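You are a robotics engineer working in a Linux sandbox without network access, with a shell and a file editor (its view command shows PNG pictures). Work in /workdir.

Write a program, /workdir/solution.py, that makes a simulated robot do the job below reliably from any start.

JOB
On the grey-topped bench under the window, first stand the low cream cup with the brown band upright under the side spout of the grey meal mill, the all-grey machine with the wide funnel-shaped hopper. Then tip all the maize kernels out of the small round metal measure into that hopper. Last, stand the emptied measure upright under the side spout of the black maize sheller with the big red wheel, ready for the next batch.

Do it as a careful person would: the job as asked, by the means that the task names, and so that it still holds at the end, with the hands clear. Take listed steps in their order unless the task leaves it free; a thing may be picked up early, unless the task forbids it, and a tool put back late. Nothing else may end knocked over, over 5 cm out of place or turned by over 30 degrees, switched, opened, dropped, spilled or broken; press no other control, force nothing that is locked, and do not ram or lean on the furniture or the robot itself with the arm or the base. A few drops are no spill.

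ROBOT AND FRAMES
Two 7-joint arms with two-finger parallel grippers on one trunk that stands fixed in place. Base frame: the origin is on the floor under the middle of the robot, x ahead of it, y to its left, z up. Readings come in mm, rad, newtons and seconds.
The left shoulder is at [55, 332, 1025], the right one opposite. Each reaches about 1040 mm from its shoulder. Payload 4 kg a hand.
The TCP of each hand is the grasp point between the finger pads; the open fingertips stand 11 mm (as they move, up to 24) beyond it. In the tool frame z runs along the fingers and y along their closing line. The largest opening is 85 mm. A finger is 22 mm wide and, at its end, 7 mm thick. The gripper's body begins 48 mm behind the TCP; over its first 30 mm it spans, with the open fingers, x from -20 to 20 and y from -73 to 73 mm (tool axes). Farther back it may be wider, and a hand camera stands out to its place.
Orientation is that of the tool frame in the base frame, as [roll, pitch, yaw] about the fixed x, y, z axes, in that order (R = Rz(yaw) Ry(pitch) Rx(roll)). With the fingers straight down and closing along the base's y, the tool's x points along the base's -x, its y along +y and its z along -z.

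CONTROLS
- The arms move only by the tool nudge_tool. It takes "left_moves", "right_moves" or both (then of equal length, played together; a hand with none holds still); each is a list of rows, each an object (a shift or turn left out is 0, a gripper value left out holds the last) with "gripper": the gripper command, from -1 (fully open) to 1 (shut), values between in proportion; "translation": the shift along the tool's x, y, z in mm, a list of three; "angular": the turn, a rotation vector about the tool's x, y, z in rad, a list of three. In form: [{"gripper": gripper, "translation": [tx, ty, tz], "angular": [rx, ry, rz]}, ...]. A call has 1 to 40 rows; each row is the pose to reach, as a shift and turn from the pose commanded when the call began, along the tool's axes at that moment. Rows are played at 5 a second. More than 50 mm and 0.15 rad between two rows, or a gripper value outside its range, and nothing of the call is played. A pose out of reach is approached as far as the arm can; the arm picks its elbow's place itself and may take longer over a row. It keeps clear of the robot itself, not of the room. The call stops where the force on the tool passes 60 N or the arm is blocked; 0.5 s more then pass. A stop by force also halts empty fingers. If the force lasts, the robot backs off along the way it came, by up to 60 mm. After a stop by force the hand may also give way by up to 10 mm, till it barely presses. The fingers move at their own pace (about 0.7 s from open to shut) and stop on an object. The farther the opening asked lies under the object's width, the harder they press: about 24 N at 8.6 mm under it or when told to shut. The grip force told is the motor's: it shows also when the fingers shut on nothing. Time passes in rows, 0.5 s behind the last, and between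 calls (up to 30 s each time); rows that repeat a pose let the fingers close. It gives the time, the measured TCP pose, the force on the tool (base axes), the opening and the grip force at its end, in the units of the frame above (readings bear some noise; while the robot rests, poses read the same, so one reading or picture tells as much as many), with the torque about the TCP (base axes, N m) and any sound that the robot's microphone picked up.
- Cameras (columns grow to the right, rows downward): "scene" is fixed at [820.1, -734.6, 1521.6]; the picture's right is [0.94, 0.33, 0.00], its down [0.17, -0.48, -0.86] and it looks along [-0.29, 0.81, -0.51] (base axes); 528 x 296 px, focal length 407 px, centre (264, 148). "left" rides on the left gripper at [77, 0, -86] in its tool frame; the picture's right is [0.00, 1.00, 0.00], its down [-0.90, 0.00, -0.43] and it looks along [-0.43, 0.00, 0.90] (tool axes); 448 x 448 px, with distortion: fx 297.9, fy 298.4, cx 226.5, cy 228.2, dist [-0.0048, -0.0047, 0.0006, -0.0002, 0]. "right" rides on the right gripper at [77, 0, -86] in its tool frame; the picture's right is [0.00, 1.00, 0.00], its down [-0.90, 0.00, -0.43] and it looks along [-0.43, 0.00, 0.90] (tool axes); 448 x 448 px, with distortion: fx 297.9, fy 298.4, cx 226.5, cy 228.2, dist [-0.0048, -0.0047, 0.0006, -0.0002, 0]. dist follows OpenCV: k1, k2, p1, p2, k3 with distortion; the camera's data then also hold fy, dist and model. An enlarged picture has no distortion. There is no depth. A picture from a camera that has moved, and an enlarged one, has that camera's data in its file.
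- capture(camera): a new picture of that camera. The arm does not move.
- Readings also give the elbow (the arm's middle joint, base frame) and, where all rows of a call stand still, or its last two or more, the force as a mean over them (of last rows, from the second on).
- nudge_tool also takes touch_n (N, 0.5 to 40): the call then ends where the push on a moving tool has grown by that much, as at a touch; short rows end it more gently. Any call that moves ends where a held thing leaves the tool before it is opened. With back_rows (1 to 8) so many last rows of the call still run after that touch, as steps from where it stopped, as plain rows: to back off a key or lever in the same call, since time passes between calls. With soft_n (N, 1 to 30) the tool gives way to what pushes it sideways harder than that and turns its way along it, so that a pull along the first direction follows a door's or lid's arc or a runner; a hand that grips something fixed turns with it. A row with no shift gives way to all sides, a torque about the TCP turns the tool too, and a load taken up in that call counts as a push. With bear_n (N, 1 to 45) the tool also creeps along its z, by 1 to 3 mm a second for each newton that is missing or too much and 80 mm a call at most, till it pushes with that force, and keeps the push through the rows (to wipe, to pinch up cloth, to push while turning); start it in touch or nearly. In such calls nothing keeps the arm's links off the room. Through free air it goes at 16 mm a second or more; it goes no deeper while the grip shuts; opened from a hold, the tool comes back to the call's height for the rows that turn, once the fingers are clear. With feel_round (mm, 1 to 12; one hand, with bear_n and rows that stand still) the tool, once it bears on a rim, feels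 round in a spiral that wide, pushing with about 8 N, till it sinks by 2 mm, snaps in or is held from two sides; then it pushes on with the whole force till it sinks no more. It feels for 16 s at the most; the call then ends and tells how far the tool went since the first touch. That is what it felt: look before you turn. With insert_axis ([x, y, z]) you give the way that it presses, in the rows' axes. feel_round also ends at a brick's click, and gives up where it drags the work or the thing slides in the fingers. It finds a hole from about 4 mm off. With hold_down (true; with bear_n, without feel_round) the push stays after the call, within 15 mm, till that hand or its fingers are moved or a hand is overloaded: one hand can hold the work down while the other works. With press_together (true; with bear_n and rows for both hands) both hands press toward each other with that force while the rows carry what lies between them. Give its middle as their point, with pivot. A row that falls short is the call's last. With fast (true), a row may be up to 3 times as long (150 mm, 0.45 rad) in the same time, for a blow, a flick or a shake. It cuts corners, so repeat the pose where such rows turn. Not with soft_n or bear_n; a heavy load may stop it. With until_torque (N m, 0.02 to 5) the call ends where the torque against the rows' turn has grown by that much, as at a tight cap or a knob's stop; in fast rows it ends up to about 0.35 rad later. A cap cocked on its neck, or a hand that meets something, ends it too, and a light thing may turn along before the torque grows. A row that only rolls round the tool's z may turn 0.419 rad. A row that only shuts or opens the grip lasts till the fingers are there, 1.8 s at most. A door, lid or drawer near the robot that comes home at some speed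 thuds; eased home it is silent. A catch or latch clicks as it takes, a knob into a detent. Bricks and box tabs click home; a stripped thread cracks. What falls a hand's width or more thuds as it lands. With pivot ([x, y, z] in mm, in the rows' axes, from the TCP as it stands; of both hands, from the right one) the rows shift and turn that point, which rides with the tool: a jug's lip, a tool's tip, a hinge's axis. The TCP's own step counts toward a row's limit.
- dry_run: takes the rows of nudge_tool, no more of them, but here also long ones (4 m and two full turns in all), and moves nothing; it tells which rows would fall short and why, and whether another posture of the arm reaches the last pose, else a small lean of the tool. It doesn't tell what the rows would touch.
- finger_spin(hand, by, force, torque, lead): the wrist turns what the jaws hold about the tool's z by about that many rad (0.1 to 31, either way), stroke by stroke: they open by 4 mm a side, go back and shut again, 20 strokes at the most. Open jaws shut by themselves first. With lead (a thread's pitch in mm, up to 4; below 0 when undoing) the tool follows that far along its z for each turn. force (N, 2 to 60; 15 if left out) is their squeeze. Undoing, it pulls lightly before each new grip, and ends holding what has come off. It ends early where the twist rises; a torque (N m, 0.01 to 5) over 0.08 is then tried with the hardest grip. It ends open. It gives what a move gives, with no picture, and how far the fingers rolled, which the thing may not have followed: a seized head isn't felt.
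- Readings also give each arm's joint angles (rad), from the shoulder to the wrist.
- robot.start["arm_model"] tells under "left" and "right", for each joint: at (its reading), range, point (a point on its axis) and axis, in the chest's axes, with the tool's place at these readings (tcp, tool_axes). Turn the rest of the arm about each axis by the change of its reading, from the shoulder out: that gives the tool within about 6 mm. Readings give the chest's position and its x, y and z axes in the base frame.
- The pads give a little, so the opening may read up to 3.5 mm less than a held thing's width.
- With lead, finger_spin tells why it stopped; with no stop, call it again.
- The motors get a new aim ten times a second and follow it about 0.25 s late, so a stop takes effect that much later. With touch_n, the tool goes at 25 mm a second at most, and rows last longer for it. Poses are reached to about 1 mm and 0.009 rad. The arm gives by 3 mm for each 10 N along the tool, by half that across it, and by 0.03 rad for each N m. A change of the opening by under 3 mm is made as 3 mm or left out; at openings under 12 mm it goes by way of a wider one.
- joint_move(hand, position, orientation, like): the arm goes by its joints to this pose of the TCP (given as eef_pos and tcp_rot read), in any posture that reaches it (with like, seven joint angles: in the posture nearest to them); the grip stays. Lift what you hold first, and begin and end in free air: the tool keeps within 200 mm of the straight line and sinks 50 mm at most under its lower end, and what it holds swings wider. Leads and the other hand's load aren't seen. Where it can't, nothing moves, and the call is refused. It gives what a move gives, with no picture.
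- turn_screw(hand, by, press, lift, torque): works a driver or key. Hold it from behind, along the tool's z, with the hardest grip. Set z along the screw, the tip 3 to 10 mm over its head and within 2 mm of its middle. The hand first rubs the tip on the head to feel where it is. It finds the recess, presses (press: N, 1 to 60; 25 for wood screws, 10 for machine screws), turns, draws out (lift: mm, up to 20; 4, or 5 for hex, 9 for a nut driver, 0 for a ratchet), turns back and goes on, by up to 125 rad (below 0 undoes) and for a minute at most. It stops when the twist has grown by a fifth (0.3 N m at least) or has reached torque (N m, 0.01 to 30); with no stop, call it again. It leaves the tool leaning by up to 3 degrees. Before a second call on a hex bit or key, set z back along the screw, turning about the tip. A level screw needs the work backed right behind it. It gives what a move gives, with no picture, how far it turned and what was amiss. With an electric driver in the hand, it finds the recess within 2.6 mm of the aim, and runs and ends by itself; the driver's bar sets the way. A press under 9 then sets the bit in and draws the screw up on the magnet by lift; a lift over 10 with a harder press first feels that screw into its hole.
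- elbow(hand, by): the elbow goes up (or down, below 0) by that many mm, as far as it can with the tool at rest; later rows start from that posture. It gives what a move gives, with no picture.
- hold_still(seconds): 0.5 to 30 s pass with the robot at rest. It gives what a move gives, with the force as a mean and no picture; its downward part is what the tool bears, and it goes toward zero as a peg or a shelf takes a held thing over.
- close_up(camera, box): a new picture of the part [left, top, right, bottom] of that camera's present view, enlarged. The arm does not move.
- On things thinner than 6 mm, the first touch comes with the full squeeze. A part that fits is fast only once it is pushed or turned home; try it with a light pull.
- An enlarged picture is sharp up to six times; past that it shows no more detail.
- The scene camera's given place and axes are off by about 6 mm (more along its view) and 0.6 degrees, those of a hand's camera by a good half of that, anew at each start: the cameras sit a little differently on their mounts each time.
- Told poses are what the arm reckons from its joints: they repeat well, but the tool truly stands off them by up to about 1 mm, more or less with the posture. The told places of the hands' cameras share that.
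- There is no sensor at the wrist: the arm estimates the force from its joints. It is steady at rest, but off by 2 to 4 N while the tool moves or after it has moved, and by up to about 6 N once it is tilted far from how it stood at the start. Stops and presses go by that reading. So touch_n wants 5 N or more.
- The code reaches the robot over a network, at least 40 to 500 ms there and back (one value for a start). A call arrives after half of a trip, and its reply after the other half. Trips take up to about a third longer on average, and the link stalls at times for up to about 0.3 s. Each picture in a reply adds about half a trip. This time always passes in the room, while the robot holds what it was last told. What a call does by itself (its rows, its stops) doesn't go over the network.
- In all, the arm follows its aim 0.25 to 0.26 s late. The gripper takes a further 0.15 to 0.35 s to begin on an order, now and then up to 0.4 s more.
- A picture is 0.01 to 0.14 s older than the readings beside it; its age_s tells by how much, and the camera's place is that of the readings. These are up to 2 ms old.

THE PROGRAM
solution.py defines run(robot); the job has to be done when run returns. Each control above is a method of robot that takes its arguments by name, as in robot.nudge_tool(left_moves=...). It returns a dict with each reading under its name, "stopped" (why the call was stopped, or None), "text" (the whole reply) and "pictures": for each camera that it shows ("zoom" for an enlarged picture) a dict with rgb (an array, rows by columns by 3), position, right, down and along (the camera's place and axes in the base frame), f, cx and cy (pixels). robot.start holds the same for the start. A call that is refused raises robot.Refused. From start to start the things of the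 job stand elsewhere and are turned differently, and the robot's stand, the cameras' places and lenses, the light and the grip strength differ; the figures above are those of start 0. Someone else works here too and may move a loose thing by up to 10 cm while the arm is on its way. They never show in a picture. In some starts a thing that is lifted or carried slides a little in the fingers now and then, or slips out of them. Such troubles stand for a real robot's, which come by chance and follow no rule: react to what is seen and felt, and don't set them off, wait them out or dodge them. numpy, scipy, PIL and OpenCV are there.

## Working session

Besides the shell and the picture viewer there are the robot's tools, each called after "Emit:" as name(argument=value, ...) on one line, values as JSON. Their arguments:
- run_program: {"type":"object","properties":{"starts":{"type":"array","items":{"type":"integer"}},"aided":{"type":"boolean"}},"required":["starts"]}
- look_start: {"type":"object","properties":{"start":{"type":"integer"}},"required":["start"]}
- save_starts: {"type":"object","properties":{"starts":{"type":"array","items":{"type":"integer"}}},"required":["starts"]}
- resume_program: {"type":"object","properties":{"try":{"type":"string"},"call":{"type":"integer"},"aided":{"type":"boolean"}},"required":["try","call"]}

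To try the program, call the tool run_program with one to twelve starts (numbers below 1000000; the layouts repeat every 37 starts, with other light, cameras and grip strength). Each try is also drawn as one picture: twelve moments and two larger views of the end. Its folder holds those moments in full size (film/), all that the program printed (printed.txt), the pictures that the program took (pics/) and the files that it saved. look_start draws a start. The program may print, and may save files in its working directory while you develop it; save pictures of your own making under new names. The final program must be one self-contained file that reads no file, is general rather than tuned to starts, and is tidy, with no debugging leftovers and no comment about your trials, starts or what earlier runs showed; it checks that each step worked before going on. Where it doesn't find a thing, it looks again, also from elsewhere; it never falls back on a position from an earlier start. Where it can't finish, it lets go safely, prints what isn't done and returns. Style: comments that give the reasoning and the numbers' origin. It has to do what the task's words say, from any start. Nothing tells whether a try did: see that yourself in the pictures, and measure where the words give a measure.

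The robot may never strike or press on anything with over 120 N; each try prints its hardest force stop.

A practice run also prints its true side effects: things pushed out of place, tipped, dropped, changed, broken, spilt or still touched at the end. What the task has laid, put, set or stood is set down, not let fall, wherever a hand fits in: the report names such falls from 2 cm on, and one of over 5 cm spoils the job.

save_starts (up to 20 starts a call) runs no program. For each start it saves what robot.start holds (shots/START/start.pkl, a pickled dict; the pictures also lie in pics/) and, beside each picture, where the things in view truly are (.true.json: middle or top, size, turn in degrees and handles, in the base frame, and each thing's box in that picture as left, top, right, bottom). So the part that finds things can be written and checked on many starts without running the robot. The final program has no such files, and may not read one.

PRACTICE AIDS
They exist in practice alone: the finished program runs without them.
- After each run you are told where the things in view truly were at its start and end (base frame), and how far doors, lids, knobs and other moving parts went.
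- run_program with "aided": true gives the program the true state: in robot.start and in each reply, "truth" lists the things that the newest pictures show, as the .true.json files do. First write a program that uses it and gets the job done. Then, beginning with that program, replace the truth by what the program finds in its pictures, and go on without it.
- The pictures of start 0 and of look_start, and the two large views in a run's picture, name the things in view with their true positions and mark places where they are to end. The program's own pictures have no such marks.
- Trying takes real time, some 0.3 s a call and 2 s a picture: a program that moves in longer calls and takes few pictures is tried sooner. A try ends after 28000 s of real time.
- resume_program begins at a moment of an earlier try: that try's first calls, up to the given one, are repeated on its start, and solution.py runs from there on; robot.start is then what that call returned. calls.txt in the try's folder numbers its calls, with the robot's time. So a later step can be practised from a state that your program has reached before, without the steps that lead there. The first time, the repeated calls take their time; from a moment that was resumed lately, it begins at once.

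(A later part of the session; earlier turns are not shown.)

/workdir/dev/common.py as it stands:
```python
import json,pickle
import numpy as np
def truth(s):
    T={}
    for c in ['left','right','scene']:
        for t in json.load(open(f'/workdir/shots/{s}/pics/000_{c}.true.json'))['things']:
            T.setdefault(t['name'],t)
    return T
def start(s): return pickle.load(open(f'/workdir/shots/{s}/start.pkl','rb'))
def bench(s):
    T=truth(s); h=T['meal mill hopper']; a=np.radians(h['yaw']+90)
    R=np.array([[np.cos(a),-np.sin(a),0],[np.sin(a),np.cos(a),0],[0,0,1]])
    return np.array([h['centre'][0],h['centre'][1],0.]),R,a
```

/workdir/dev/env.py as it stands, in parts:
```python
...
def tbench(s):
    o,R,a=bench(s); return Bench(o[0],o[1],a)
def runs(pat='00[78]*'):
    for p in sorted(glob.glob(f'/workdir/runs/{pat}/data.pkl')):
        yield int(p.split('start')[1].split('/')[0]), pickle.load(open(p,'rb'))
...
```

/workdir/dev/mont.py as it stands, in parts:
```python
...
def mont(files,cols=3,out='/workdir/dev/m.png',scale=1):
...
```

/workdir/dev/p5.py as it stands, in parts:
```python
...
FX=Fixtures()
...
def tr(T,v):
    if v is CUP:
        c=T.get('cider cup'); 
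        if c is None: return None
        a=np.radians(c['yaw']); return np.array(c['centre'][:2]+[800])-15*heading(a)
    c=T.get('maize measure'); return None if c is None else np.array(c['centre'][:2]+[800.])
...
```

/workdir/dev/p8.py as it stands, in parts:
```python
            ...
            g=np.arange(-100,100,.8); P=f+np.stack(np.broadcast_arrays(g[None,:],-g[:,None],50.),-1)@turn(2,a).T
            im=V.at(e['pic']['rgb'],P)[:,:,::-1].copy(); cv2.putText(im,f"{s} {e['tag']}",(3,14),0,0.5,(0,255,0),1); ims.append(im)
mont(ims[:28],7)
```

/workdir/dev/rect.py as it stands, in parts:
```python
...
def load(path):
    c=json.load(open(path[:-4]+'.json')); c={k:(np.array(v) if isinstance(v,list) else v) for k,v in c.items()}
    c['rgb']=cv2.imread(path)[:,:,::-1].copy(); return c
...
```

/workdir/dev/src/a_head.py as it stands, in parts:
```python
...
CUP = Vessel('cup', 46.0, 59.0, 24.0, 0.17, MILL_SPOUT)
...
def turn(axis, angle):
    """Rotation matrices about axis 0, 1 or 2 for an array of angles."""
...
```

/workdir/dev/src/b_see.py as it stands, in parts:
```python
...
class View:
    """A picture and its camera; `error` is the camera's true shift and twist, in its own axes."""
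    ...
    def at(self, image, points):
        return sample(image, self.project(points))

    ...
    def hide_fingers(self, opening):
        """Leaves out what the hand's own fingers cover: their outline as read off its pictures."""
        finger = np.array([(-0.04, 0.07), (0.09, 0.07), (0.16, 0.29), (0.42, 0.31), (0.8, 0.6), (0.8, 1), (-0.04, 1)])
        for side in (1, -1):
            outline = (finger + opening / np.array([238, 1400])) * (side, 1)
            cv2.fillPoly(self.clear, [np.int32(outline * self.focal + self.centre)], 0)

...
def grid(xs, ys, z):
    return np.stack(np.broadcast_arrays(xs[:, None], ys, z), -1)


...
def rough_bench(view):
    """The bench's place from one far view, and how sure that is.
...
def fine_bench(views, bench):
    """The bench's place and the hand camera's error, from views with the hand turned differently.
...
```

```bash
cd /workdir/dev; cat src/e_look.py src/x_aided.py src/x_survey.py; cat env.py p5.py
```

```text
CAMERA_PLACE = np.array([77.0, 0, -86])                     # on the hand, in tool axes
CAMERA_AXES = np.array([[0, 1, 0], [-0.9026, 0, -0.4305], [-0.4305, 0, 0.9026]]).T


def lookouts(space, targets, distances, slant):
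    """Postures for looking down on the targets, and for each which of them it shows.

    The camera stands within `distances` of their middle and up to about `slant` off the vertical.
    """
    random, count = np.random.default_rng(0), 700
    middle = (targets.min(0) + targets.max(0)) / 2
    back = unit(UP + heading(random.uniform(0, 2 * np.pi, count)) * np.tan(slant) * np.sqrt(random.random((count, 1))))
    eye = middle + back * random.uniform(*distances, (count, 1))
    right = unit(np.cross(heading(random.uniform(0, 2 * np.pi, count)), back))
    # The fingers hide the picture's lower corners, so the camera aims a little under the middle.
    axes = np.stack([right, np.cross(right, back), -back], -1) @ turn(0, -random.uniform(0, 0.35, count))
    rot = axes @ CAMERA_AXES.T
    q, index = space.chain.postures(eye - rot @ CAMERA_PLACE, rot, np.radians([-50, -25, 0, 25, 50]))
    sights = targets - eye[:, None]
    x, y, z = np.moveaxis(sights @ axes, -1, 0)
    framed = (np.abs(x) < 0.68 * z) & (y > -0.7 * z) & (y < np.where(np.abs(x) < 0.27 * z, 0.6, 0.12) * z)
    rays = targets[:, None] - unit(sights)[:, :, None] * np.arange(25, 300, 14)[:, None]
    shown = framed & (space.fixtures.distance(space.bench.from_base(rays)) > -3).all(-1)
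    gap = space.gap(q) - 2 * LEAST_GAP if len(q) else np.zeros(0)
    return Options.rate(space.chain, q, gap, np.c_[axes[index, :, 0], shown[index]])
import time, pickle
CAM_POS = np.array([77.0, 0, -86]); CAM_AXES = np.array([[0, 1, 0], [-0.9026, 0, -0.4305], [-0.4305, 0, 0.9026]]).T
class Job:
    def __init__(s, robot):
        s.robot = robot; s.r = robot.start; s.fx = Fixtures(); s.T = {}; s.data = []
        s.ch = {h: Chain(robot.start, h) for h in ('left', 'right')}
        s.note(robot.start)
        h = s.T['meal mill hopper']; s.B = Bench(*h['centre'][:2], np.radians(h['yaw'] + 90))
    def note(s, r):
        if 'left_eef_pos' in r: s.r = r
        for t in r.get('truth', []): s.T[t['name']] = t
        if r.get('stopped'): print('STOPPED', r['stopped'])
        extra=[l for l in r['text'].split('\n') if not l.startswith(('left_','right_','time','chest')) and 'joints allow' not in l]
        if extra and 'pictures' in r and not r['pictures']: print('  TEXT',extra)
        return r
    def q(s, h): return np.array(s.r[h + '_joint angles'])
    def pose(s, h): return np.array(s.r[h + '_eef_pos']), Rotation.from_euler('xyz', s.r[h + '_tcp_rot']).as_matrix()
    def thing(s, v):
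        if v is CUP:
            c = s.T['cider cup']; a = np.radians(c['yaw'])
            return Placed(CUP, np.array(c['centre'][:2] + [800]) - 15 * heading(a), a)
        return Placed(MEASURE, np.array(s.T['maize measure']['centre'][:2] + [800.]))
    def space(s, h, loose, hold=None):
        o = 'left' if h == 'right' else 'right'
        return Space(s.ch[h], s.fx, s.B, loose, parked_balls(s.ch[o], s.q(o)), hold)
    def snap(s, cam, tag, h, v=None):
        r = s.note(s.robot.capture(camera=cam))
        s.data.append(dict(tag=tag, pic=r['pictures'][cam], cam=cam, hand=h, pose=s.pose(h), truth={t['name']: t for t in r['truth']}, width=s.r[h + '_grip_width'], hold=getattr(s,'hold',None) and (s.hold.vessel.name,s.hold.foot,s.hold.axes)))
        pickle.dump(s.data, open('data.pkl', 'wb'))
        if v:
            t = s.T['cider cup' if v is CUP else 'maize measure']; p, R = s.pose(h)
            print(f"{tag} t{s.r['time']:.0f} c{np.round(s.B.from_base(t['centre'])).astype(int)} tilt {t['tilt']} intool {np.round(R.T @ (t['centre'] - p)).astype(int)} w {s.r[h + '_grip_width']} f {s.r[h + '_finger_force']} F {s.r[h + '_contact_force']}")
    def jm(s, h, q):
        p, R = s.ch[h].pose(q)
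        s.note(s.robot.joint_move(hand=h, position=p.tolist(), orientation=Rotation.from_matrix(R).as_euler('xyz').tolist(), like=q.tolist()))
        if np.abs(s.q(h) - q).max() > 0.06: print('  posture off', np.round(s.q(h) - q, 2), 'w', s.r[h + '_grip_width'])
    def travel(s, h, sp, goal):
        t = time.time(); way = find_route(sp, s.q(h), goal)
        print(f'  route {len(way)} pts, {time.time() - t:.1f}s, joint {np.abs(np.diff([s.q(h)] + way, axis=0)).max(1).sum():.1f}')
        for q in way: s.jm(h, q)
    def slide(s, h, p, R, step=15, **kw):
        p0, R0 = s.pose(h); q0 = s.q(h); w = Rotation.from_matrix(R0.T @ R).as_rotvec(); d = R0.T @ (p - p0)
        n = int(max(1, np.ceil(np.linalg.norm(d) / step), np.ceil(np.linalg.norm(w) / 0.06)))
        s.note(s.robot.nudge_tool(**{h + '_moves': [dict(translation=(d * k / n).tolist(), angular=(w * k / n).tolist()) for k in range(1, n + 1)]}, **kw))
        qe = s.ch[h].solve(q0, p, R)[0][0]
        print('  slide err', np.round(s.pose(h)[0] - p, 1), 'drift', np.round(np.abs(s.q(h) - qe).max(), 2), 'elbow', np.round(np.linalg.norm(s.ch[h].frames(qe)[0][0, 3] - s.r[h + '_elbow'])))
    def grip(s, h, w):
        s.note(s.robot.nudge_tool(**{h + '_moves': [dict(gripper=1 - 2 * w / 85)]}))
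    def choose(s, thing, loose, goal=None):
        v = thing.vessel; pour = v is MEASURE and goal is None
        if goal is None: goal = s.B.to_base((*v.spout, 800))
        P = [p for h in s.ch for p in plans_for(h, s.q(h), lambda H: s.space(h, loose, H), thing, goal, s.B.to_base((0, 0, 1071)) if pour else None)]
        for p in sorted(P, key=lambda p: -p.value)[:6]:
            qs = [shifted(s.ch[p.hand], p.pick, LIFT * UP)] + p.stops
            if all(find_route(s.space(p.hand, loose, p.hold), a, b) for a, b in zip(qs, qs[1:])):
                print(v.name, p.hand, 'lean', round(np.degrees(np.arccos(-p.hold.axes[2, 2]))), 'side', np.sign(p.hold.foot[1]), 'gap', round(p.gap), 'tot', round(p.value))
                return p.hand, p.hold, p.pick
            print(v.name, 'noroute tot')
    def survey(s, h):
        rng = np.random.default_rng(1); n = 150
        eye = s.B.to_base(rng.uniform((-260, 150, 1320), (-120, 230, 1400), (n, 3))); z = unit(s.B.to_base((60, 190, 900)) - eye)
        x = unit(np.cross(z, UP)); R = np.stack([x, np.cross(z, x), z], -1) @ turn(2, rng.uniform(-0.7, 0.7, n)) @ CAM_AXES.T
        sp = s.space(h, [s.thing(CUP), s.thing(MEASURE)]); q, i = s.ch[h].postures(eye - R @ CAM_POS, R)
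        O = Options.rate(s.ch[h], q, sp.gap(q), i)
        s.travel(h, sp, O.q[O.ranked(s.q(h), 1)[0]]); s.snap(h, 'survey', h)
    def move(s, v):
        other = s.thing(MEASURE if v is CUP else CUP); thing = s.thing(v); t = time.time()
        h, H, q = s.choose(thing, [other]); ch = s.ch[h]; print('  choose', round(time.time() - t, 1))
        s.grip(h, OPENING); s.survey(h)
        for _ in range(3):
            p, R = ch.pose(q); pre = ch.solve(q, p + lead(R), R)[0][0]
            s.travel(h, s.space(h, [other, thing]), pre); s.snap(h, 'pre_' + v.name, h, v); s.snap('scene', 'scene_pre', h)
            now = s.thing(v)
            if np.linalg.norm(now.foot - thing.foot) < 5: break
            print('MOVED', now.foot - thing.foot); thing = now; other = s.thing(MEASURE if v is CUP else CUP); h2, H, q = s.choose(thing, [other])
            if h2 != h: print('other arm'); return
        s.slide(h, p, R, touch_n=10); s.snap(h, 'at_' + v.name, h, v)
        s.grip(h, 0); s.hold = H; s.snap(h, 'shut_' + v.name, h, v)
        s.slide(h, p + LIFT * UP, R); s.snap(h, 'lift_' + v.name, h, v)
        laden = s.space(h, [other], H)
        if v is MEASURE:
            hop = s.B.to_base((0, 0, 1071)); po = pour_options(laden, hop); k = po.ranked(s.q(h), 1)[0]
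            print('pour style', np.round(po.detail[k], 2), 'gap', po.gap[k])
            s.travel(h, laden, po.q[k]); s.snap(h, 'prepour', h, v)
            steps = follow_pour(ch, H, hop, po.detail[k:k + 1], po.q[k:k + 1], TILTS)[0][0]
            for i, q in enumerate(steps[1:], 1):
                s.jm(h, q)
                if i in (4, 6, 8, 10): s.snap(h, f'pour{i}', h, v)
            for q in steps[[8, 6, 4, 2, 0]]: s.jm(h, q)
            s.snap(h, 'postpour', h, v)
        pl = pinch_options(s.space(h, [other]), laden, H, s.B.to_base((*v.spout, 800))); q = pl.q[pl.ranked(s.q(h), 1)[0]]
        p, R = ch.pose(q); s.travel(h, laden, ch.solve(q, p + LIFT * UP, R)[0][0]); s.snap(h, 'over_' + v.name, h, v)
        s.slide(h, p - 3 * UP, R, step=5, touch_n=6); s.snap(h, 'down_' + v.name, h, v)
        s.grip(h, OPENING); s.hold = None; s.slide(h, p + lead(R), R); s.snap(h, 'off_' + v.name, h, v)
        s.travel(h, s.space(h, [other, s.thing(v)]), np.array(s.robot.start[h + '_joint angles'])); s.snap('scene', 'scene_after', h, v)
def run(robot):
    j = Job(robot); j.move(CUP); j.move(MEASURE); j.survey('left' if j.data[-1]['hand'] == 'left' else 'right')

import pickle
def run(robot):
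    st=robot.start; T={t['name']:t for t in st['truth']}; h=T['meal mill hopper']; B=Bench(*h['centre'][:2],np.radians(h['yaw']+90)); fx=Fixtures()
    ch={h:Chain(st,h) for h in('left','right')}; Q={h:np.array(st[h+'_joint angles']) for h in ch}
    hand=min(ch,key=lambda h:np.linalg.norm(ch[h].shoulder-B.to_base((150,170,1000)))); o='left' if hand=='right' else 'right'
    sp=Space(ch[hand],fx,B,[],parked_balls(ch[o],Q[o])); q=Q[hand]; D=[]
    rims=np.r_[circle(66,8)[1:]+(0,0,1075),circle(38,8)[1:]+(0,390,1096)]
    zone=np.array([(u,v,865) for u in (60,160,260,360) for v in (30,170,310,450)]+[(-180,v,800) for v in (100,250)],float)
    targets=B.to_base(np.r_[rims,zone]); right=None
    for slant in (0.25,0.7):
        O=lookouts(sp,targets,(480,620),slant); worth=O.value-effort(q,O.q)+150*O.detail[:,3:].mean(1)
        if right is not None: worth-=40*np.maximum(O.detail[:,:3]@right,-0.3)
        k=worth.argmax(); print('n',len(O.q),'shown',O.detail[k,3:].mean(),'gap',O.gap[k],'dot',None if right is None else O.detail[k,:3]@right,'eff',effort(q,O.q[k])); right=O.detail[k,:3]
        for w in find_route(sp,q,O.q[k]):
            p,R=ch[hand].pose(w); r=robot.joint_move(hand=hand,position=p.tolist(),orientation=Rotation.from_matrix(R).as_euler('xyz').tolist(),like=w.tolist())
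        q=np.array(r[hand+'_joint angles']); r=robot.capture(camera=hand); T.update({t['name']:t for t in r['truth']}); pic=r['pictures'][hand]
        D.append(dict(tag='survey',pic=pic,cam=hand,truth=dict(T),width=85))
        if 'cider cup' in T:
            c=np.array(T['cider cup']['centre']); V=View(pic); px=V.project(c); half=V.focal[0]*110/np.linalg.norm(c-V.eye)
            box=np.clip([px[0]-half,px[1]-half,px[0]+half,px[1]+half],0,447).round().astype(int).tolist()
            D.append(dict(tag='zoom',pic=robot.close_up(camera=hand,box=box)['pictures']['zoom'],cam=hand,truth=dict(T),width=85))
    print('t',r['time']); pickle.dump(D,open('data.pkl','wb'))
import os; os.environ['OMP_NUM_THREADS']=os.environ['OPENBLAS_NUM_THREADS']='1'
from common import *
import time,glob
from mont import mont
exec(''.join(open(f).read() for f in sorted(glob.glob('/workdir/dev/src/[a-e]_*.py'))))
np.set_printoptions(precision=2,suppress=True,linewidth=200)
SHOTS=sorted(int(os.path.basename(p)) for p in glob.glob('/workdir/shots/*'))
def tbench(s):
    o,R,a=bench(s); return Bench(o[0],o[1],a)
def runs(pat='00[78]*'):
    for p in sorted(glob.glob(f'/workdir/runs/{pat}/data.pkl')):
        yield int(p.split('start')[1].split('/')[0]), pickle.load(open(p,'rb'))
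def draw(pic,V,curves,sc=2,col=(0,255,0),im=None):
    if im is None: im=cv2.resize(pic['rgb'][:,:,::-1],None,fx=sc,fy=sc,interpolation=cv2.INTER_CUBIC)
    for c in curves: cv2.polylines(im,[np.int32(((V.project(c)+.5)*sc-.5)*16)],False,col,1,cv2.LINE_AA,4)
    return im
from env import *
FX=Fixtures()
def fingers(V,opening):
    poly=np.array([(-0.02,.07),(.11,.07),(.18,.29),(.44,.31),(.8,.6),(.8,1),(-.02,1)])+(opening/238-0.02,opening/1400)
    for s in (1,-1): cv2.fillPoly(V.clear,[np.int32(poly*(s,1)*V.focal+V.centre)],0)
def machines(V,B):
    h,w=V.clear.shape; rows,cols=np.mgrid[0:h:4,0:w:4]+1.5
    rays=np.dstack([(np.dstack([cols,rows])-V.centre)/V.focal,np.ones_like(rows)])@V.axes.T
    reach=(np.arange(880,1150,8)-V.eye[2])/np.minimum(rays[...,2:],-1e-3)
    d=FX.distance(B.from_base(V.eye+rays[:,:,None]*reach[...,None]))
    V.clear*=cv2.resize(np.float32(((d>0)|(reach<0)).all(-1)),(w,h))
def tr(T,v):
    if v is CUP:
        c=T.get('cider cup'); 
        if c is None: return None
        a=np.radians(c['yaw']); return np.array(c['centre'][:2]+[800])-15*heading(a)
    c=T.get('maize measure'); return None if c is None else np.array(c['centre'][:2]+[800.])
if __name__=='__main__':
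  for s,d in runs():
    B=tbench(s); T={}
    for e in d:
        T.update(e['truth'])
        if not e['tag'].startswith(('survey','pre_','off_')): continue
        V=View(e['pic']); fingers(V,e['width']); machines(V,B); out=f"{s} {e['tag'][:6]:6}"
        G=B.to_base(np.stack(np.broadcast_arrays(np.arange(-150,390,3.)[:,None],np.arange(-250,620,3.),800.),-1))
        for v in (CUP,MEASURE):
            t=tr(T,v); C=G[:,:,None]+circle(v.radius,24)+UP*v.height
            seen=V.at(V.clear,C[:,:,1:]).mean(-1); S=V.along(C,0.8).mean(-1)/np.maximum(seen,.6)
            dist=np.linalg.norm(G-t,axis=-1); k=np.unravel_index(np.where(dist<14,S,-9).argmax(),S.shape)
            if seen[k]<.3: out+=' |'+' '*60; continue
            inner=G[k]+np.r_[circle(v.radius*.85),circle(v.radius*.6)]+UP*v.height; outer=G[k]+circle(v.radius*1.7)+UP*v.height
            f=lambda P: np.median(V.at(V.colour,P)[V.at(V.clear,P)>.9],0)
            o=np.linalg.norm(G-tr(T,MEASURE if v is CUP else CUP),axis=-1)
            out+=f" | e{dist[k]:2.0f} v{seen[k]:.1f} s{S[k]:.2f} oth{S[o<30].max():.2f} f{S[(dist>40)&(o>40)].max():.2f} {f(inner)-f(outer)}"
        print(out)
```

```bash
cd /workdir/dev; cat p9.py common.py mont.py; ls ../runs; ls ../runs/008_start* | head -30; cat s5.py
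```

```text
from env import *
from rect import load
from p5 import tr,FX
for s in (0,3,13,20,23,27):
    F=sorted(f for f in glob.glob(f'../runs/011_start{s}/pics/*.png') if '/000_' not in f); P=[load(f) for f in F]; B=tbench(s); T=truth(s)
    t=time.time(); b,sc=rough_bench(View(start(s)['pictures']['scene'])); V=[View(p) for p in P[::2]]
    for v in V: v.hide_fingers(85)
    b2,err,fit=fine_bench(V,b)
    print(s,'rough',round(sc,2),np.array([b.x-B.x,b.y-B.y]).round(),'fine',np.array([b2.x-B.x,b2.y-B.y,np.degrees(wrap(b2.yaw-B.yaw))]),'err',err[:3].round(1),np.degrees(err[3:]),round(fit,2),round(time.time()-t,1))
    for k,p in enumerate(P):
        v=View(p,err); v.hide_fingers(85); v.hide_machines(b2,FX); o=''
        for ves in (CUP,MEASURE)[:2-k%2]:
            t=time.time(); G=b2.to_base(grid(np.arange(-150,390,4.),np.arange(-250,620,4.),800.))
            if k%2: G=tr(T,CUP)+grid(np.arange(-20,20,3.),np.arange(-20,20,3.),0.)
            sc,f=find_vessel(v,ves,G); yaw=np.radians(T['cider cup' if ves is CUP else 'maize measure']['yaw'])
            o+=f" {ves.name} {sc:.2f} {None if f is None else (turn(2,-yaw)@(f-tr(T,ves)))[:2].round(1)} {None if f is None else tint(v,f+circle(ves.radius)+UP*ves.height)} {time.time()-t:.1f}"
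        print('   ',o)
import json,pickle
import numpy as np
def truth(s):
    T={}
    for c in ['left','right','scene']:
        for t in json.load(open(f'/workdir/shots/{s}/pics/000_{c}.true.json'))['things']:
            T.setdefault(t['name'],t)
    return T
def start(s): return pickle.load(open(f'/workdir/shots/{s}/start.pkl','rb'))
def bench(s):
    T=truth(s); h=T['meal mill hopper']; a=np.radians(h['yaw']+90)
    R=np.array([[np.cos(a),-np.sin(a),0],[np.sin(a),np.cos(a),0],[0,0,1]])
    return np.array([h['centre'][0],h['centre'][1],0.]),R,a
import cv2,numpy as np,glob,sys
def mont(files,cols=3,out='/workdir/dev/m.png',scale=1):
    ims=[cv2.imread(x) if isinstance(x,str) else x for x in files]
    if scale!=1: ims=[cv2.resize(i,None,fx=scale,fy=scale,interpolation=cv2.INTER_AREA if scale<1 else cv2.INTER_CUBIC) for i in ims]
    h=max(i.shape[0] for i in ims); w=max(i.shape[1] for i in ims)
    rows=-(-len(ims)//cols); M=np.zeros((rows*h,cols*w,3),np.uint8)
    for k,i in enumerate(ims):
        if isinstance(files[k],str): cv2.putText(i,files[k].split('/')[-1][:-4],(3,14),0,0.5,(0,255,0),1)
        M[k//cols*h:k//cols*h+i.shape[0],k%cols*w:k%cols*w+i.shape[1]]=i
    cv2.imwrite(out,M)
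if __name__=='__main__':
    mont(sys.argv[3:],int(sys.argv[1]),scale=float(sys.argv[2]))
002_start1
004_start0
004_start4
005_start0
006_start0
007_start2
008_start13
008_start2
008_start23
008_start27
008_start29
008_start3
008_start5
008_start8
009_start3
011_start0
011_start13
011_start20
011_start23
011_start27
011_start3
../runs/008_start13:
calls.txt
data.pkl
film
film.png
pics
printed.txt
solution.py

../runs/008_start2:
calls.txt
data.pkl
film
film.png
pics
printed.txt
solution.py

../runs/008_start23:
calls.txt
data.pkl
film
film.png
pics
printed.txt
solution.py

../runs/008_start27:
calls.txt
data.pkl
from env import *
from p5 import tr,FX
from multiprocessing import Pool
def world(s):
    st=start(s); T=truth(s); B=tbench(s); ch={h:Chain(st,h) for h in('left','right')}; q={h:np.array(st[h+'_joint angles']) for h in ch}
    cup=Placed(CUP,tr(T,CUP),np.radians(T['cider cup']['yaw'])); me=Placed(MEASURE,tr(T,MEASURE))
    def space(h,loose,H=None):
        o='left' if h=='right' else 'right'; return Space(ch[h],FX,B,loose,parked_balls(ch[o],q[o]),H)
    return B,ch,q,cup,me,space
def one(s):
    B,ch,q,cup,me,space=world(s); out=f"{s} yaw {np.degrees(B.yaw):.0f} sh {[B.from_base(ch[h].shoulder)[:2].round() for h in ch]} cup {B.from_base(cup.foot)[:2].round()} h{np.degrees(wrap(cup.handle-B.yaw)):.0f} me {B.from_base(me.foot)[:2].round()}\n"
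    for thing,loose in ((cup,[me]),(cup,[]),(me,[])):
      for h in ch:
        row=''
        for side in (1,-1):
            for lean in np.radians([0,10,20,35,48,56,63,70,78]):
                H=pinch(thing.vessel,lean,side); yaws=around(72)
                if thing.handle is not None:
                    f=wrap(side*(thing.handle-yaws)-np.pi/2); yaws=yaws[(f<-.9)|(f>1.2)]
                a=pinch_options(space(h,loose),space(h,loose,H),H,thing.foot,yaws); b=pinch_options(space(h,loose),space(h,loose,H),H,B.to_base((*thing.vessel.spout,800)))
                row+=f"{a.gap.max(initial=0):2.0f}/{b.gap.max(initial=0):<2.0f} ".replace(' 0/',' ./').replace('/0 ','/. ')
            row+='| '
        if any(c.isdigit() for c in row): out+=f"  {thing.vessel.name[:3]}{len(loose)} {h[0]} {row}\n"
    return out
if __name__=='__main__':
    for o in Pool(2).imap(one,[0,1,16,7,20,24,23,29,30]): print(o,end='')
```

```bash
cd /workdir/dev; cat > q1.py <<'E'
from env import *
ims=[]
for s,d in runs():
    print(s,[e['tag'] for e in d])
    for e in d:
        if e['tag'] in('lift_cup','lift_measure','postpour','over_cup'):
            im=e['pic']['rgb'][:,:,::-1].copy(); cv2.putText(im,f"{s} {e['tag']}",(5,20),0,.7,(0,255,0),2); ims.append(cv2.resize(im,(300,300),interpolation=cv2.INTER_AREA))
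while len(ims)%6: ims.append(ims[0]*0)
cv2.imwrite('m.png',np.vstack([np.hstack(ims[i:i+6]) for i in range(0,len(ims),6)]))
E
python3 q1.py
```

```text
2 ['survey', 'pre_cup', 'scene_pre', 'at_cup', 'shut_cup', 'lift_cup']
13 ['survey', 'pre_cup', 'scene_pre', 'at_cup', 'shut_cup', 'lift_cup', 'over_cup', 'down_cup', 'off_cup', 'scene_after', 'survey', 'pre_measure', 'scene_pre', 'at_measure', 'shut_measure', 'lift_measure', 'prepour', 'pour4', 'pour6', 'pour8', 'pour10', 'postpour', 'over_measure', 'down_measure', 'off_measure', 'scene_after', 'survey']
2 ['survey', 'pre_cup', 'scene_pre', 'at_cup', 'shut_cup', 'lift_cup', 'over_cup', 'down_cup', 'off_cup', 'scene_after', 'survey', 'pre_measure', 'scene_pre', 'at_measure', 'shut_measure', 'lift_measure', 'prepour', 'pour4', 'pour6', 'pour8', 'pour10', 'postpour', 'over_measure', 'down_measure', 'off_measure', 'scene_after', 'survey']
23 ['survey', 'pre_cup', 'scene_pre', 'at_cup', 'shut_cup', 'lift_cup', 'over_cup', 'down_cup', 'off_cup', 'scene_after', 'survey', 'pre_measure', 'scene_pre', 'at_measure', 'shut_measure', 'lift_measure', 'prepour', 'pour4', 'pour6', 'pour8', 'pour10', 'postpour', 'over_measure', 'down_measure', 'off_measure', 'scene_after', 'survey']
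27 ['survey', 'pre_cup', 'scene_pre', 'at_cup', 'shut_cup', 'lift_cup', 'over_cup', 'down_cup', 'off_cup', 'scene_after', 'survey', 'pre_measure', 'scene_pre', 'at_measure', 'shut_measure', 'lift_measure', 'prepour', 'pour4', 'pour6', 'pour8', 'pour10', 'postpour', 'over_measure', 'down_measure', 'off_measure', 'scene_after', 'survey']
29 ['survey', 'pre_cup', 'scene_pre', 'at_cup', 'shut_cup', 'lift_cup']
3 ['survey', 'pre_cup', 'scene_pre', 'at_cup', 'shut_cup', 'lift_cup', 'over_cup', 'down_cup', 'off_cup', 'scene_after', 'survey', 'pre_measure', 'scene_pre', 'at_measure', 'shut_measure', 'lift_measure', 'prepour', 'pour4', 'pour6', 'pour8', 'pour10']
5 ['survey', 'pre_cup', 'scene_pre', 'at_cup', 'shut_cup', 'lift_cup', 'over_cup', 'down_cup', 'off_cup', 'scene_after', 'survey', 'pre_measure', 'scene_pre', 'at_measure', 'shut_measure', 'lift_measure', 'prepour', 'pour4', 'pour6', 'pour8', 'pour10', 'postpour', 'over_measure', 'down_measure', 'off_measure', 'scene_after', 'survey']
8 ['survey', 'pre_cup', 'scene_pre', 'at_cup', 'shut_cup', 'lift_cup', 'over_cup', 'down_cup', 'off_cup', 'scene_after', 'survey', 'pre_measure', 'scene_pre', 'at_measure', 'shut_measure', 'lift_measure', 'prepour', 'pour4', 'pour6', 'pour8', 'pour10', 'postpour', 'over_measure', 'down_measure', 'off_measure', 'scene_after', 'survey']
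```

View /workdir/dev/m.png

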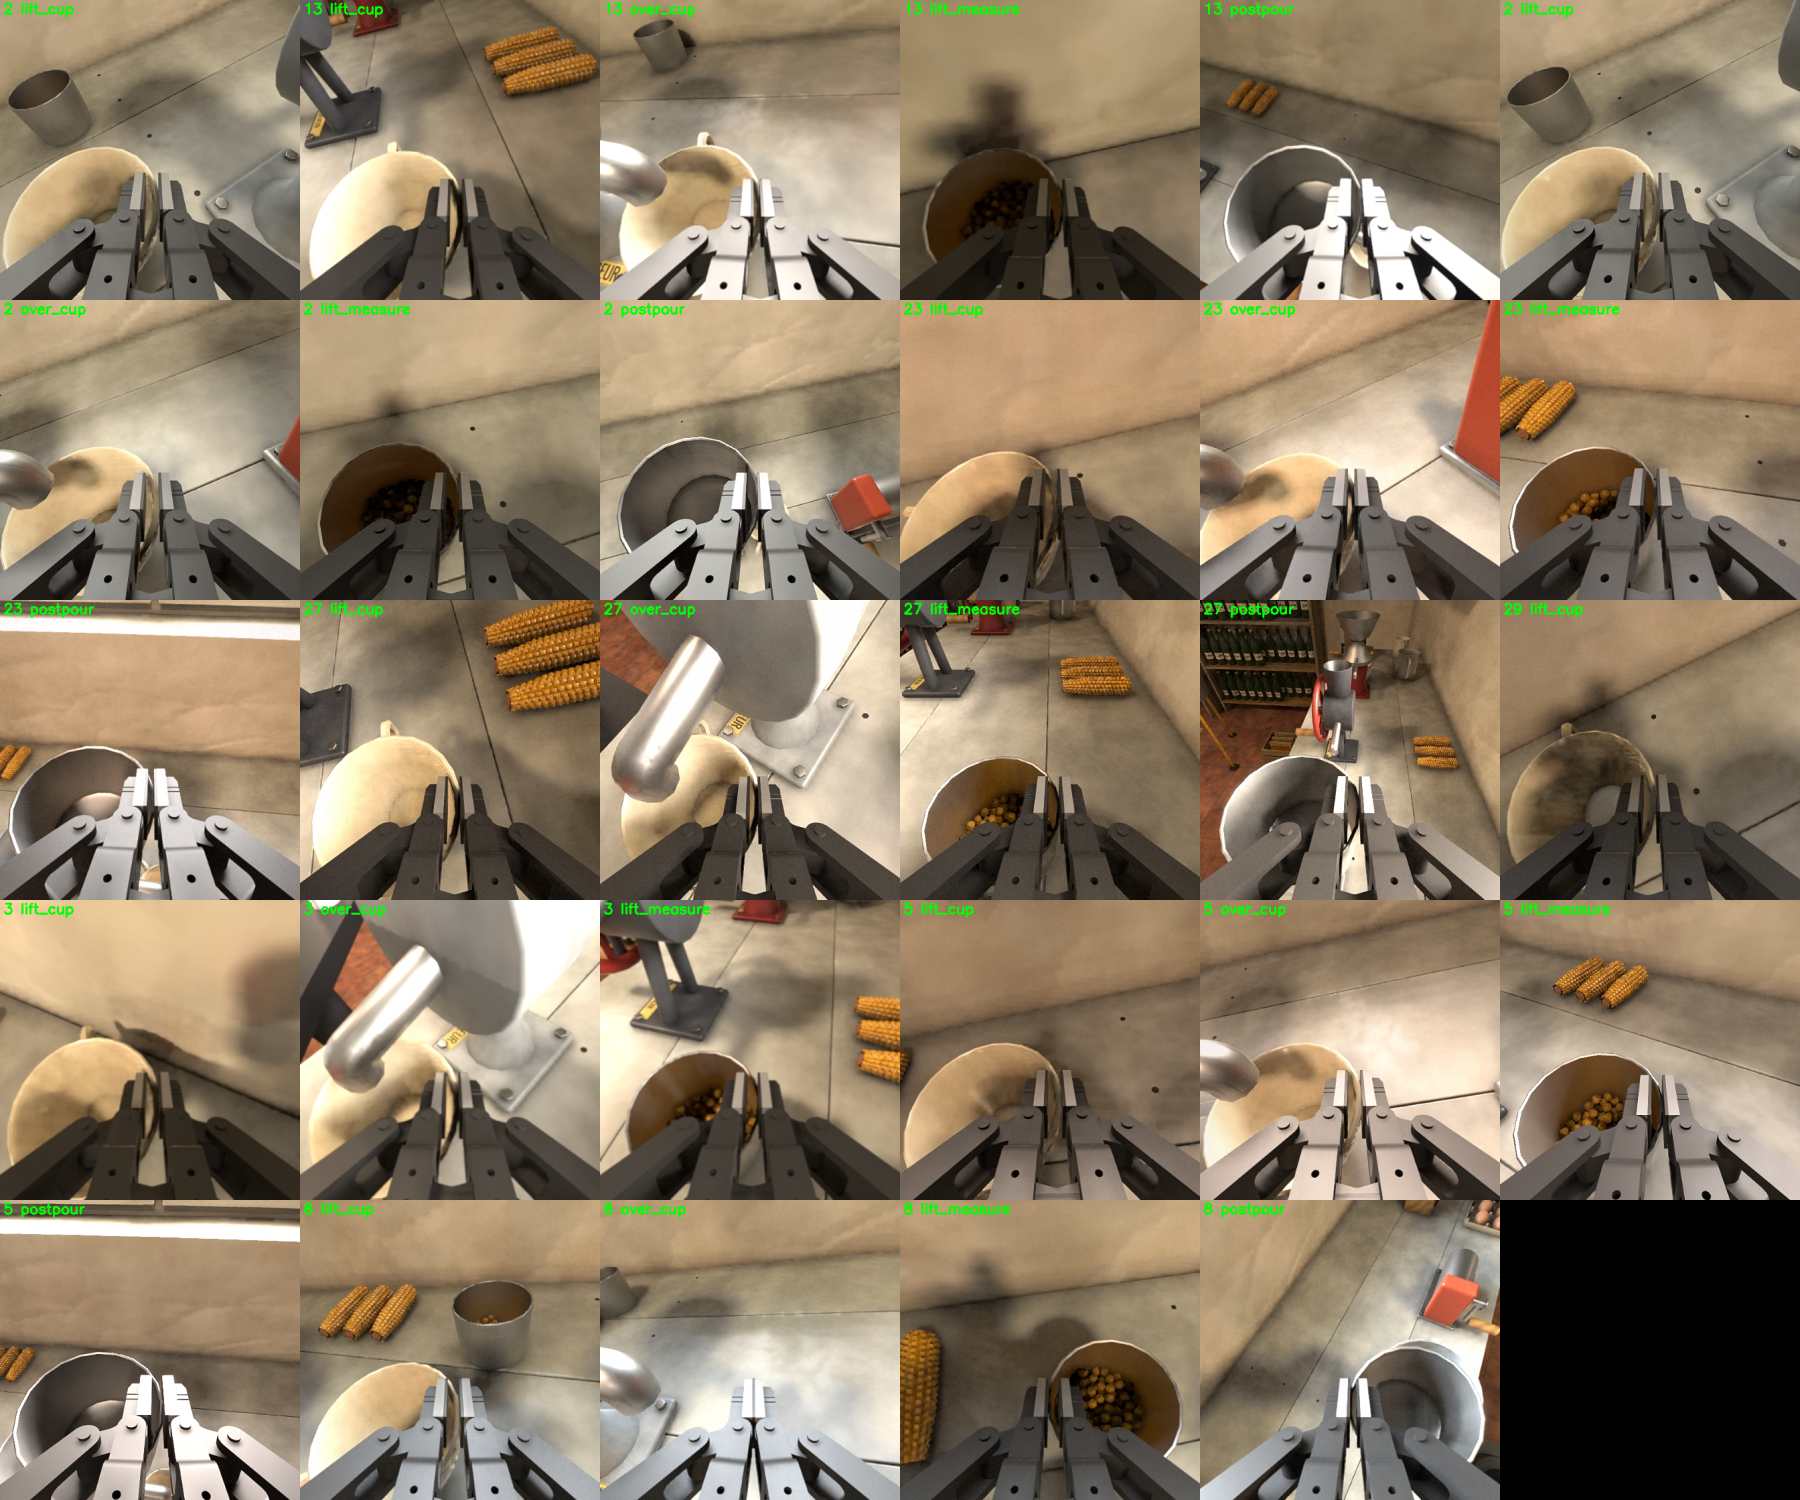

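```bash
cd /workdir/runs; for s in 13 23 27 8 5; do echo == $s; grep -E "^(cup|measure|shut|lift|over|down|off|prepour|pour(6|10)|postpour|STOP)" 008_start$s/printed.txt | sed -E 's/ f [0-9.]+ F.*//' | cut -c1-110; done
```

```text
== 13
cup left lean 63 side -1.0 gap 14 tot 33
shut_cup t28 c[106 184 831] tilt 2 intool [-26 -43  33] w 8.5
lift_cup t30 c[105 185 849] tilt 2 intool [-26 -43  34] w 8.5
over_cup t45 c[  21 -112  847] tilt 8 intool [-24 -40  40] w 4.8
STOPPED stopped in row 5 (left hand): the force on the tool changed by as much as was asked; the commanded pos
down_cup t48 c[  21 -112  835] tilt 8 intool [-24 -41  41] w 4.8
off_cup t52 c[  25 -112  829] tilt 0 intool [-31 -37 110] w 34.0
measure left lean 56 side -1.0 gap 13 tot 55
shut_measure t94 c[349 103 835] tilt 0 intool [-28 -38  25] w 8.8
lift_measure t96 c[349 103 852] tilt 0 intool [-29 -37  26] w 8.8
prepour t107 c[ -33  -47 1144] tilt 0 intool [-28 -38  26] w 8.8
pour6 t120 c[ -31  -44 1135] tilt 92 intool [-28 -38  27] w 8.8
pour10 t126 c[ -14  -20 1144] tilt 128 intool [-28 -38  26] w 8.8
postpour t139 c[ -30  -46 1144] tilt 4 intool [-27 -38  29] w 8.5
STOPPED stopped (left hand): the held thing left the tool; the commanded pose is now the measured one
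over_measure t150 c[136 254 835] tilt 0 intool [-85  77 -27] w 0.0
down_measure t153 c[136 254 835] tilt 0 intool [-67  77 -40] w 0.0
off_measure t157 c[136 254 835] tilt 0 intool [-78  77  19] w 34.0
== 23
cup right lean 70 side -1.0 gap 7 tot 1
shut_cup t36 c[306 141 830] tilt 1 intool [-37 -51  18] w 9.1
lift_cup t37 c[310 136 840] tilt 4 intool [-40 -49  21] w 8.0
over_cup t57 c[  16 -111  842] tilt 1 intool [-41 -52  25] w 4.4
STOPPED stopped in row 5 (right hand): the force on the tool changed by as much as was asked; the commanded po
down_cup t59 c[  17 -111  829] tilt 0 intool [-41 -52  25] w 4.4
off_cup t63 c[  17 -111  829] tilt 0 intool [-48 -51 100] w 34.0
measure right lean 70 side -1.0 gap 16 tot 57
shut_measure t100 c[127 201 835] tilt 0 intool [-38 -33  12] w 11.6
lift_measure t102 c[139 202 845] tilt 5 intool [-34 -37  23] w 8.0
prepour t108 c[   0  -57 1141] tilt 5 intool [-36 -37  24] w 7.6
pour6 t117 c[   1  -58 1131] tilt 88 intool [-34 -41  25] w 6.8
pour10 t122 c[   6  -32 1143] tilt 124 intool [-34 -41  25] w 6.8
postpour t131 c[   2  -53 1139] tilt 8 intool [-35 -42  26] w 4.8
over_measure t140 c[  7 261 846] tilt 8 intool [-37 -42  26] w 4.8
STOPPED stopped in row 5 (right hand): the force on the tool changed by as much as was asked; the commanded po
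down_measure t142 c[  7 260 841] tilt 10 intool [-34 -43  24] w 4.8
off_measure t146 c[  8 263 835] tilt 0 intool [-43 -43 100] w 34.0
== 27
cup right lean 49 side -1.0 gap 9 tot 32
shut_cup t24 c[135 266 830] tilt 1 intool [-16 -42  39] w 8.0
lift_cup t25 c[134 266 848] tilt 2 intool [-16 -42  38] w 8.0
over_cup t35 c[ -10 -105  844] tilt 5 intool [-16 -40  44] w 5.6
STOPPED stopped in row 5 (right hand): the force on the tool changed by as much as was asked; the commanded po
down_cup t37 c[ -12 -105  832] tilt 5 intool [-15 -40  44] w 5.6
off_cup t40 c[ -12 -103  829] tilt 0 intool [-19 -38  94] w 33.9
measure right lean 70 side -1.0 gap 15 tot 63
shut_measure t86 c[192  56 835] tilt 1 intool [-38 -34  12] w 12.9
lift_measure t87 c[189  64 845] tilt 4 intool [-36 -37  22] w 8.4
prepour t91 c[  37  -36 1140] tilt 4 intool [-36 -37  22] w 8.4
pour6 t100 c[  40  -40 1129] tilt 89 intool [-34 -38  22] w 8.4
pour10 t105 c[  23  -20 1140] tilt 125 intool [-34 -37  22] w 8.4
postpour t114 c[  36  -36 1141] tilt 5 intool [-35 -38  22] w 8.0
over_measure t122 c[ -7 261 848] tilt 7 intool [-35 -38  25] w 7.7
STOPPED stopped in row 5 (right hand): the force on the tool changed by as much as was asked; the commanded po
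down_measure t124 c[ -6 260 839] tilt 7 intool [-35 -39  24] w 7.7
off_measure t127 c[ -6 262 835] tilt 0 intool [-43 -36 100] w 34.3
== 8
cup left lean 70 side -1.0 gap 15 tot 32
shut_cup t29 c[100 243 830] tilt 1 intool [-40 -51  11] w 8.5
lift_cup t30 c[103 242 843] tilt 3 intool [-41 -49  14] w 8.1
STOPPED stopped (left hand): the held thing left the tool; the commanded pose is now the measured one
over_cup t45 c[125 224 829] tilt 0 intool [ -40 -346  208] w 0.0
down_cup t48 c[125 224 829] tilt 0 intool [ -21 -349  201] w 0.0
off_cup t52 c[125 224 829] tilt 0 intool [ -37 -347  277] w 34.0
measure left lean 48 side 1.0 gap 11 tot 48
shut_measure t91 c[259 185 835] tilt 0 intool [-21  38  31] w 8.1
lift_measure t92 c[261 184 850] tilt 2 intool [-21  39  35] w 8.1
prepour t99 c[  30   47 1138] tilt 2 intool [-26  38  36] w 6.9
pour6 t110 c[  33   53 1134] tilt 90 intool [-28  39  37] w 6.4
pour10 t115 c[  17   27 1147] tilt 126 intool [-27  40  36] w 6.4
postpour t125 c[  27   51 1138] tilt 4 intool [-29  40  32] w 4.8
over_measure t140 c[  4 248 845] tilt 4 intool [-29  41  34] w 4.8
STOPPED stopped in row 5 (left hand): the force on the tool changed by as much as was asked; the commanded pos
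down_measure t142 c[  3 248 838] tilt 4 intool [-28  41  34] w 4.8
off_measure t146 c[  2 249 835] tilt 0 intool [-30  39  77] w 34.0
== 5
cup left lean 63 side -1.0 gap 16 tot 38
shut_cup t25 c[230 187 830] tilt 1 intool [-38 -42  11] w 8.9
lift_cup t27 c[230 187 850] tilt 1 intool [-38 -43  12] w 8.9
over_cup t41 c[ -11 -113  850] tilt 1 intool [-37 -43  12] w 8.9
down_cup t43 c[ -10 -113  830] tilt 1 intool [-37 -43  11] w 8.9
off_cup t48 c[ -10 -112  829] tilt 0 intool [-48 -41  76] w 33.5
measure right lean 70 side -1.0 gap 16 tot 58
shut_measure t90 c[ 57 216 835] tilt 1 intool [-37 -35  13] w 11.1
lift_measure t92 c[ 66 223 847] tilt 3 intool [-34 -39  21] w 7.6
prepour t103 c[  -1  -56 1141] tilt 3 intool [-36 -39  22] w 7.6
pour6 t111 c[   0  -57 1133] tilt 91 intool [-33 -39  22] w 7.6
pour10 t116 c[   4  -28 1144] tilt 127 intool [-34 -39  22] w 7.6
postpour t125 c[  -1  -55 1142] tilt 4 intool [-33 -39  22] w 7.6
over_measure t135 c[  9 255 850] tilt 4 intool [-35 -39  22] w 7.6
STOPPED stopped in row 5 (right hand): the force on the tool changed by as much as was asked; the commanded po
down_measure t137 c[  9 256 838] tilt 4 intool [-33 -40  22] w 7.6
off_measure t141 c[  8 257 835] tilt 0 intool [-44 -41  97] w 34.3
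```

```bash
cd /workdir/dev; sed -i 's/-15\*heading(a)/-12*heading(a)/' p5.py; cat > q2.py <<'E'
from env import *
from rect import load
from p5 import tr,FX
ims=[];D=[]
for s in (0,3,13,20,23,27):
    F=sorted(f for f in glob.glob(f'../runs/011_start{s}/pics/*.png') if '/000_' not in f); P=[load(f) for f in F]; B=tbench(s); T=truth(s)
    b,sc=rough_bench(View(start(s)['pictures']['scene'])); V=[View(p) for p in P[::2]]
    for v in V: v.hide_fingers(85)
    b2,err,fit=fine_bench(V,b); D.append((s,P,b2,err,T))
    for k in (1,3):
        v=View(P[k],err); yaw=np.radians(T['cider cup']['yaw'])
        G=tr(T,CUP)+(grid(np.arange(-100,100,.7),np.arange(-100,100,.7),56.))@turn(2,yaw).T
        ims.append(v.at(P[k]['rgb'][:,:,::-1].copy(),G))
pickle.dump([(s,P,(b.x,b.y,b.yaw),e,T) for s,P,b,e,T in D],open('survey.pkl','wb'))
mont(ims,6)
E
python3 q2.py
```

```text
(no output)
```

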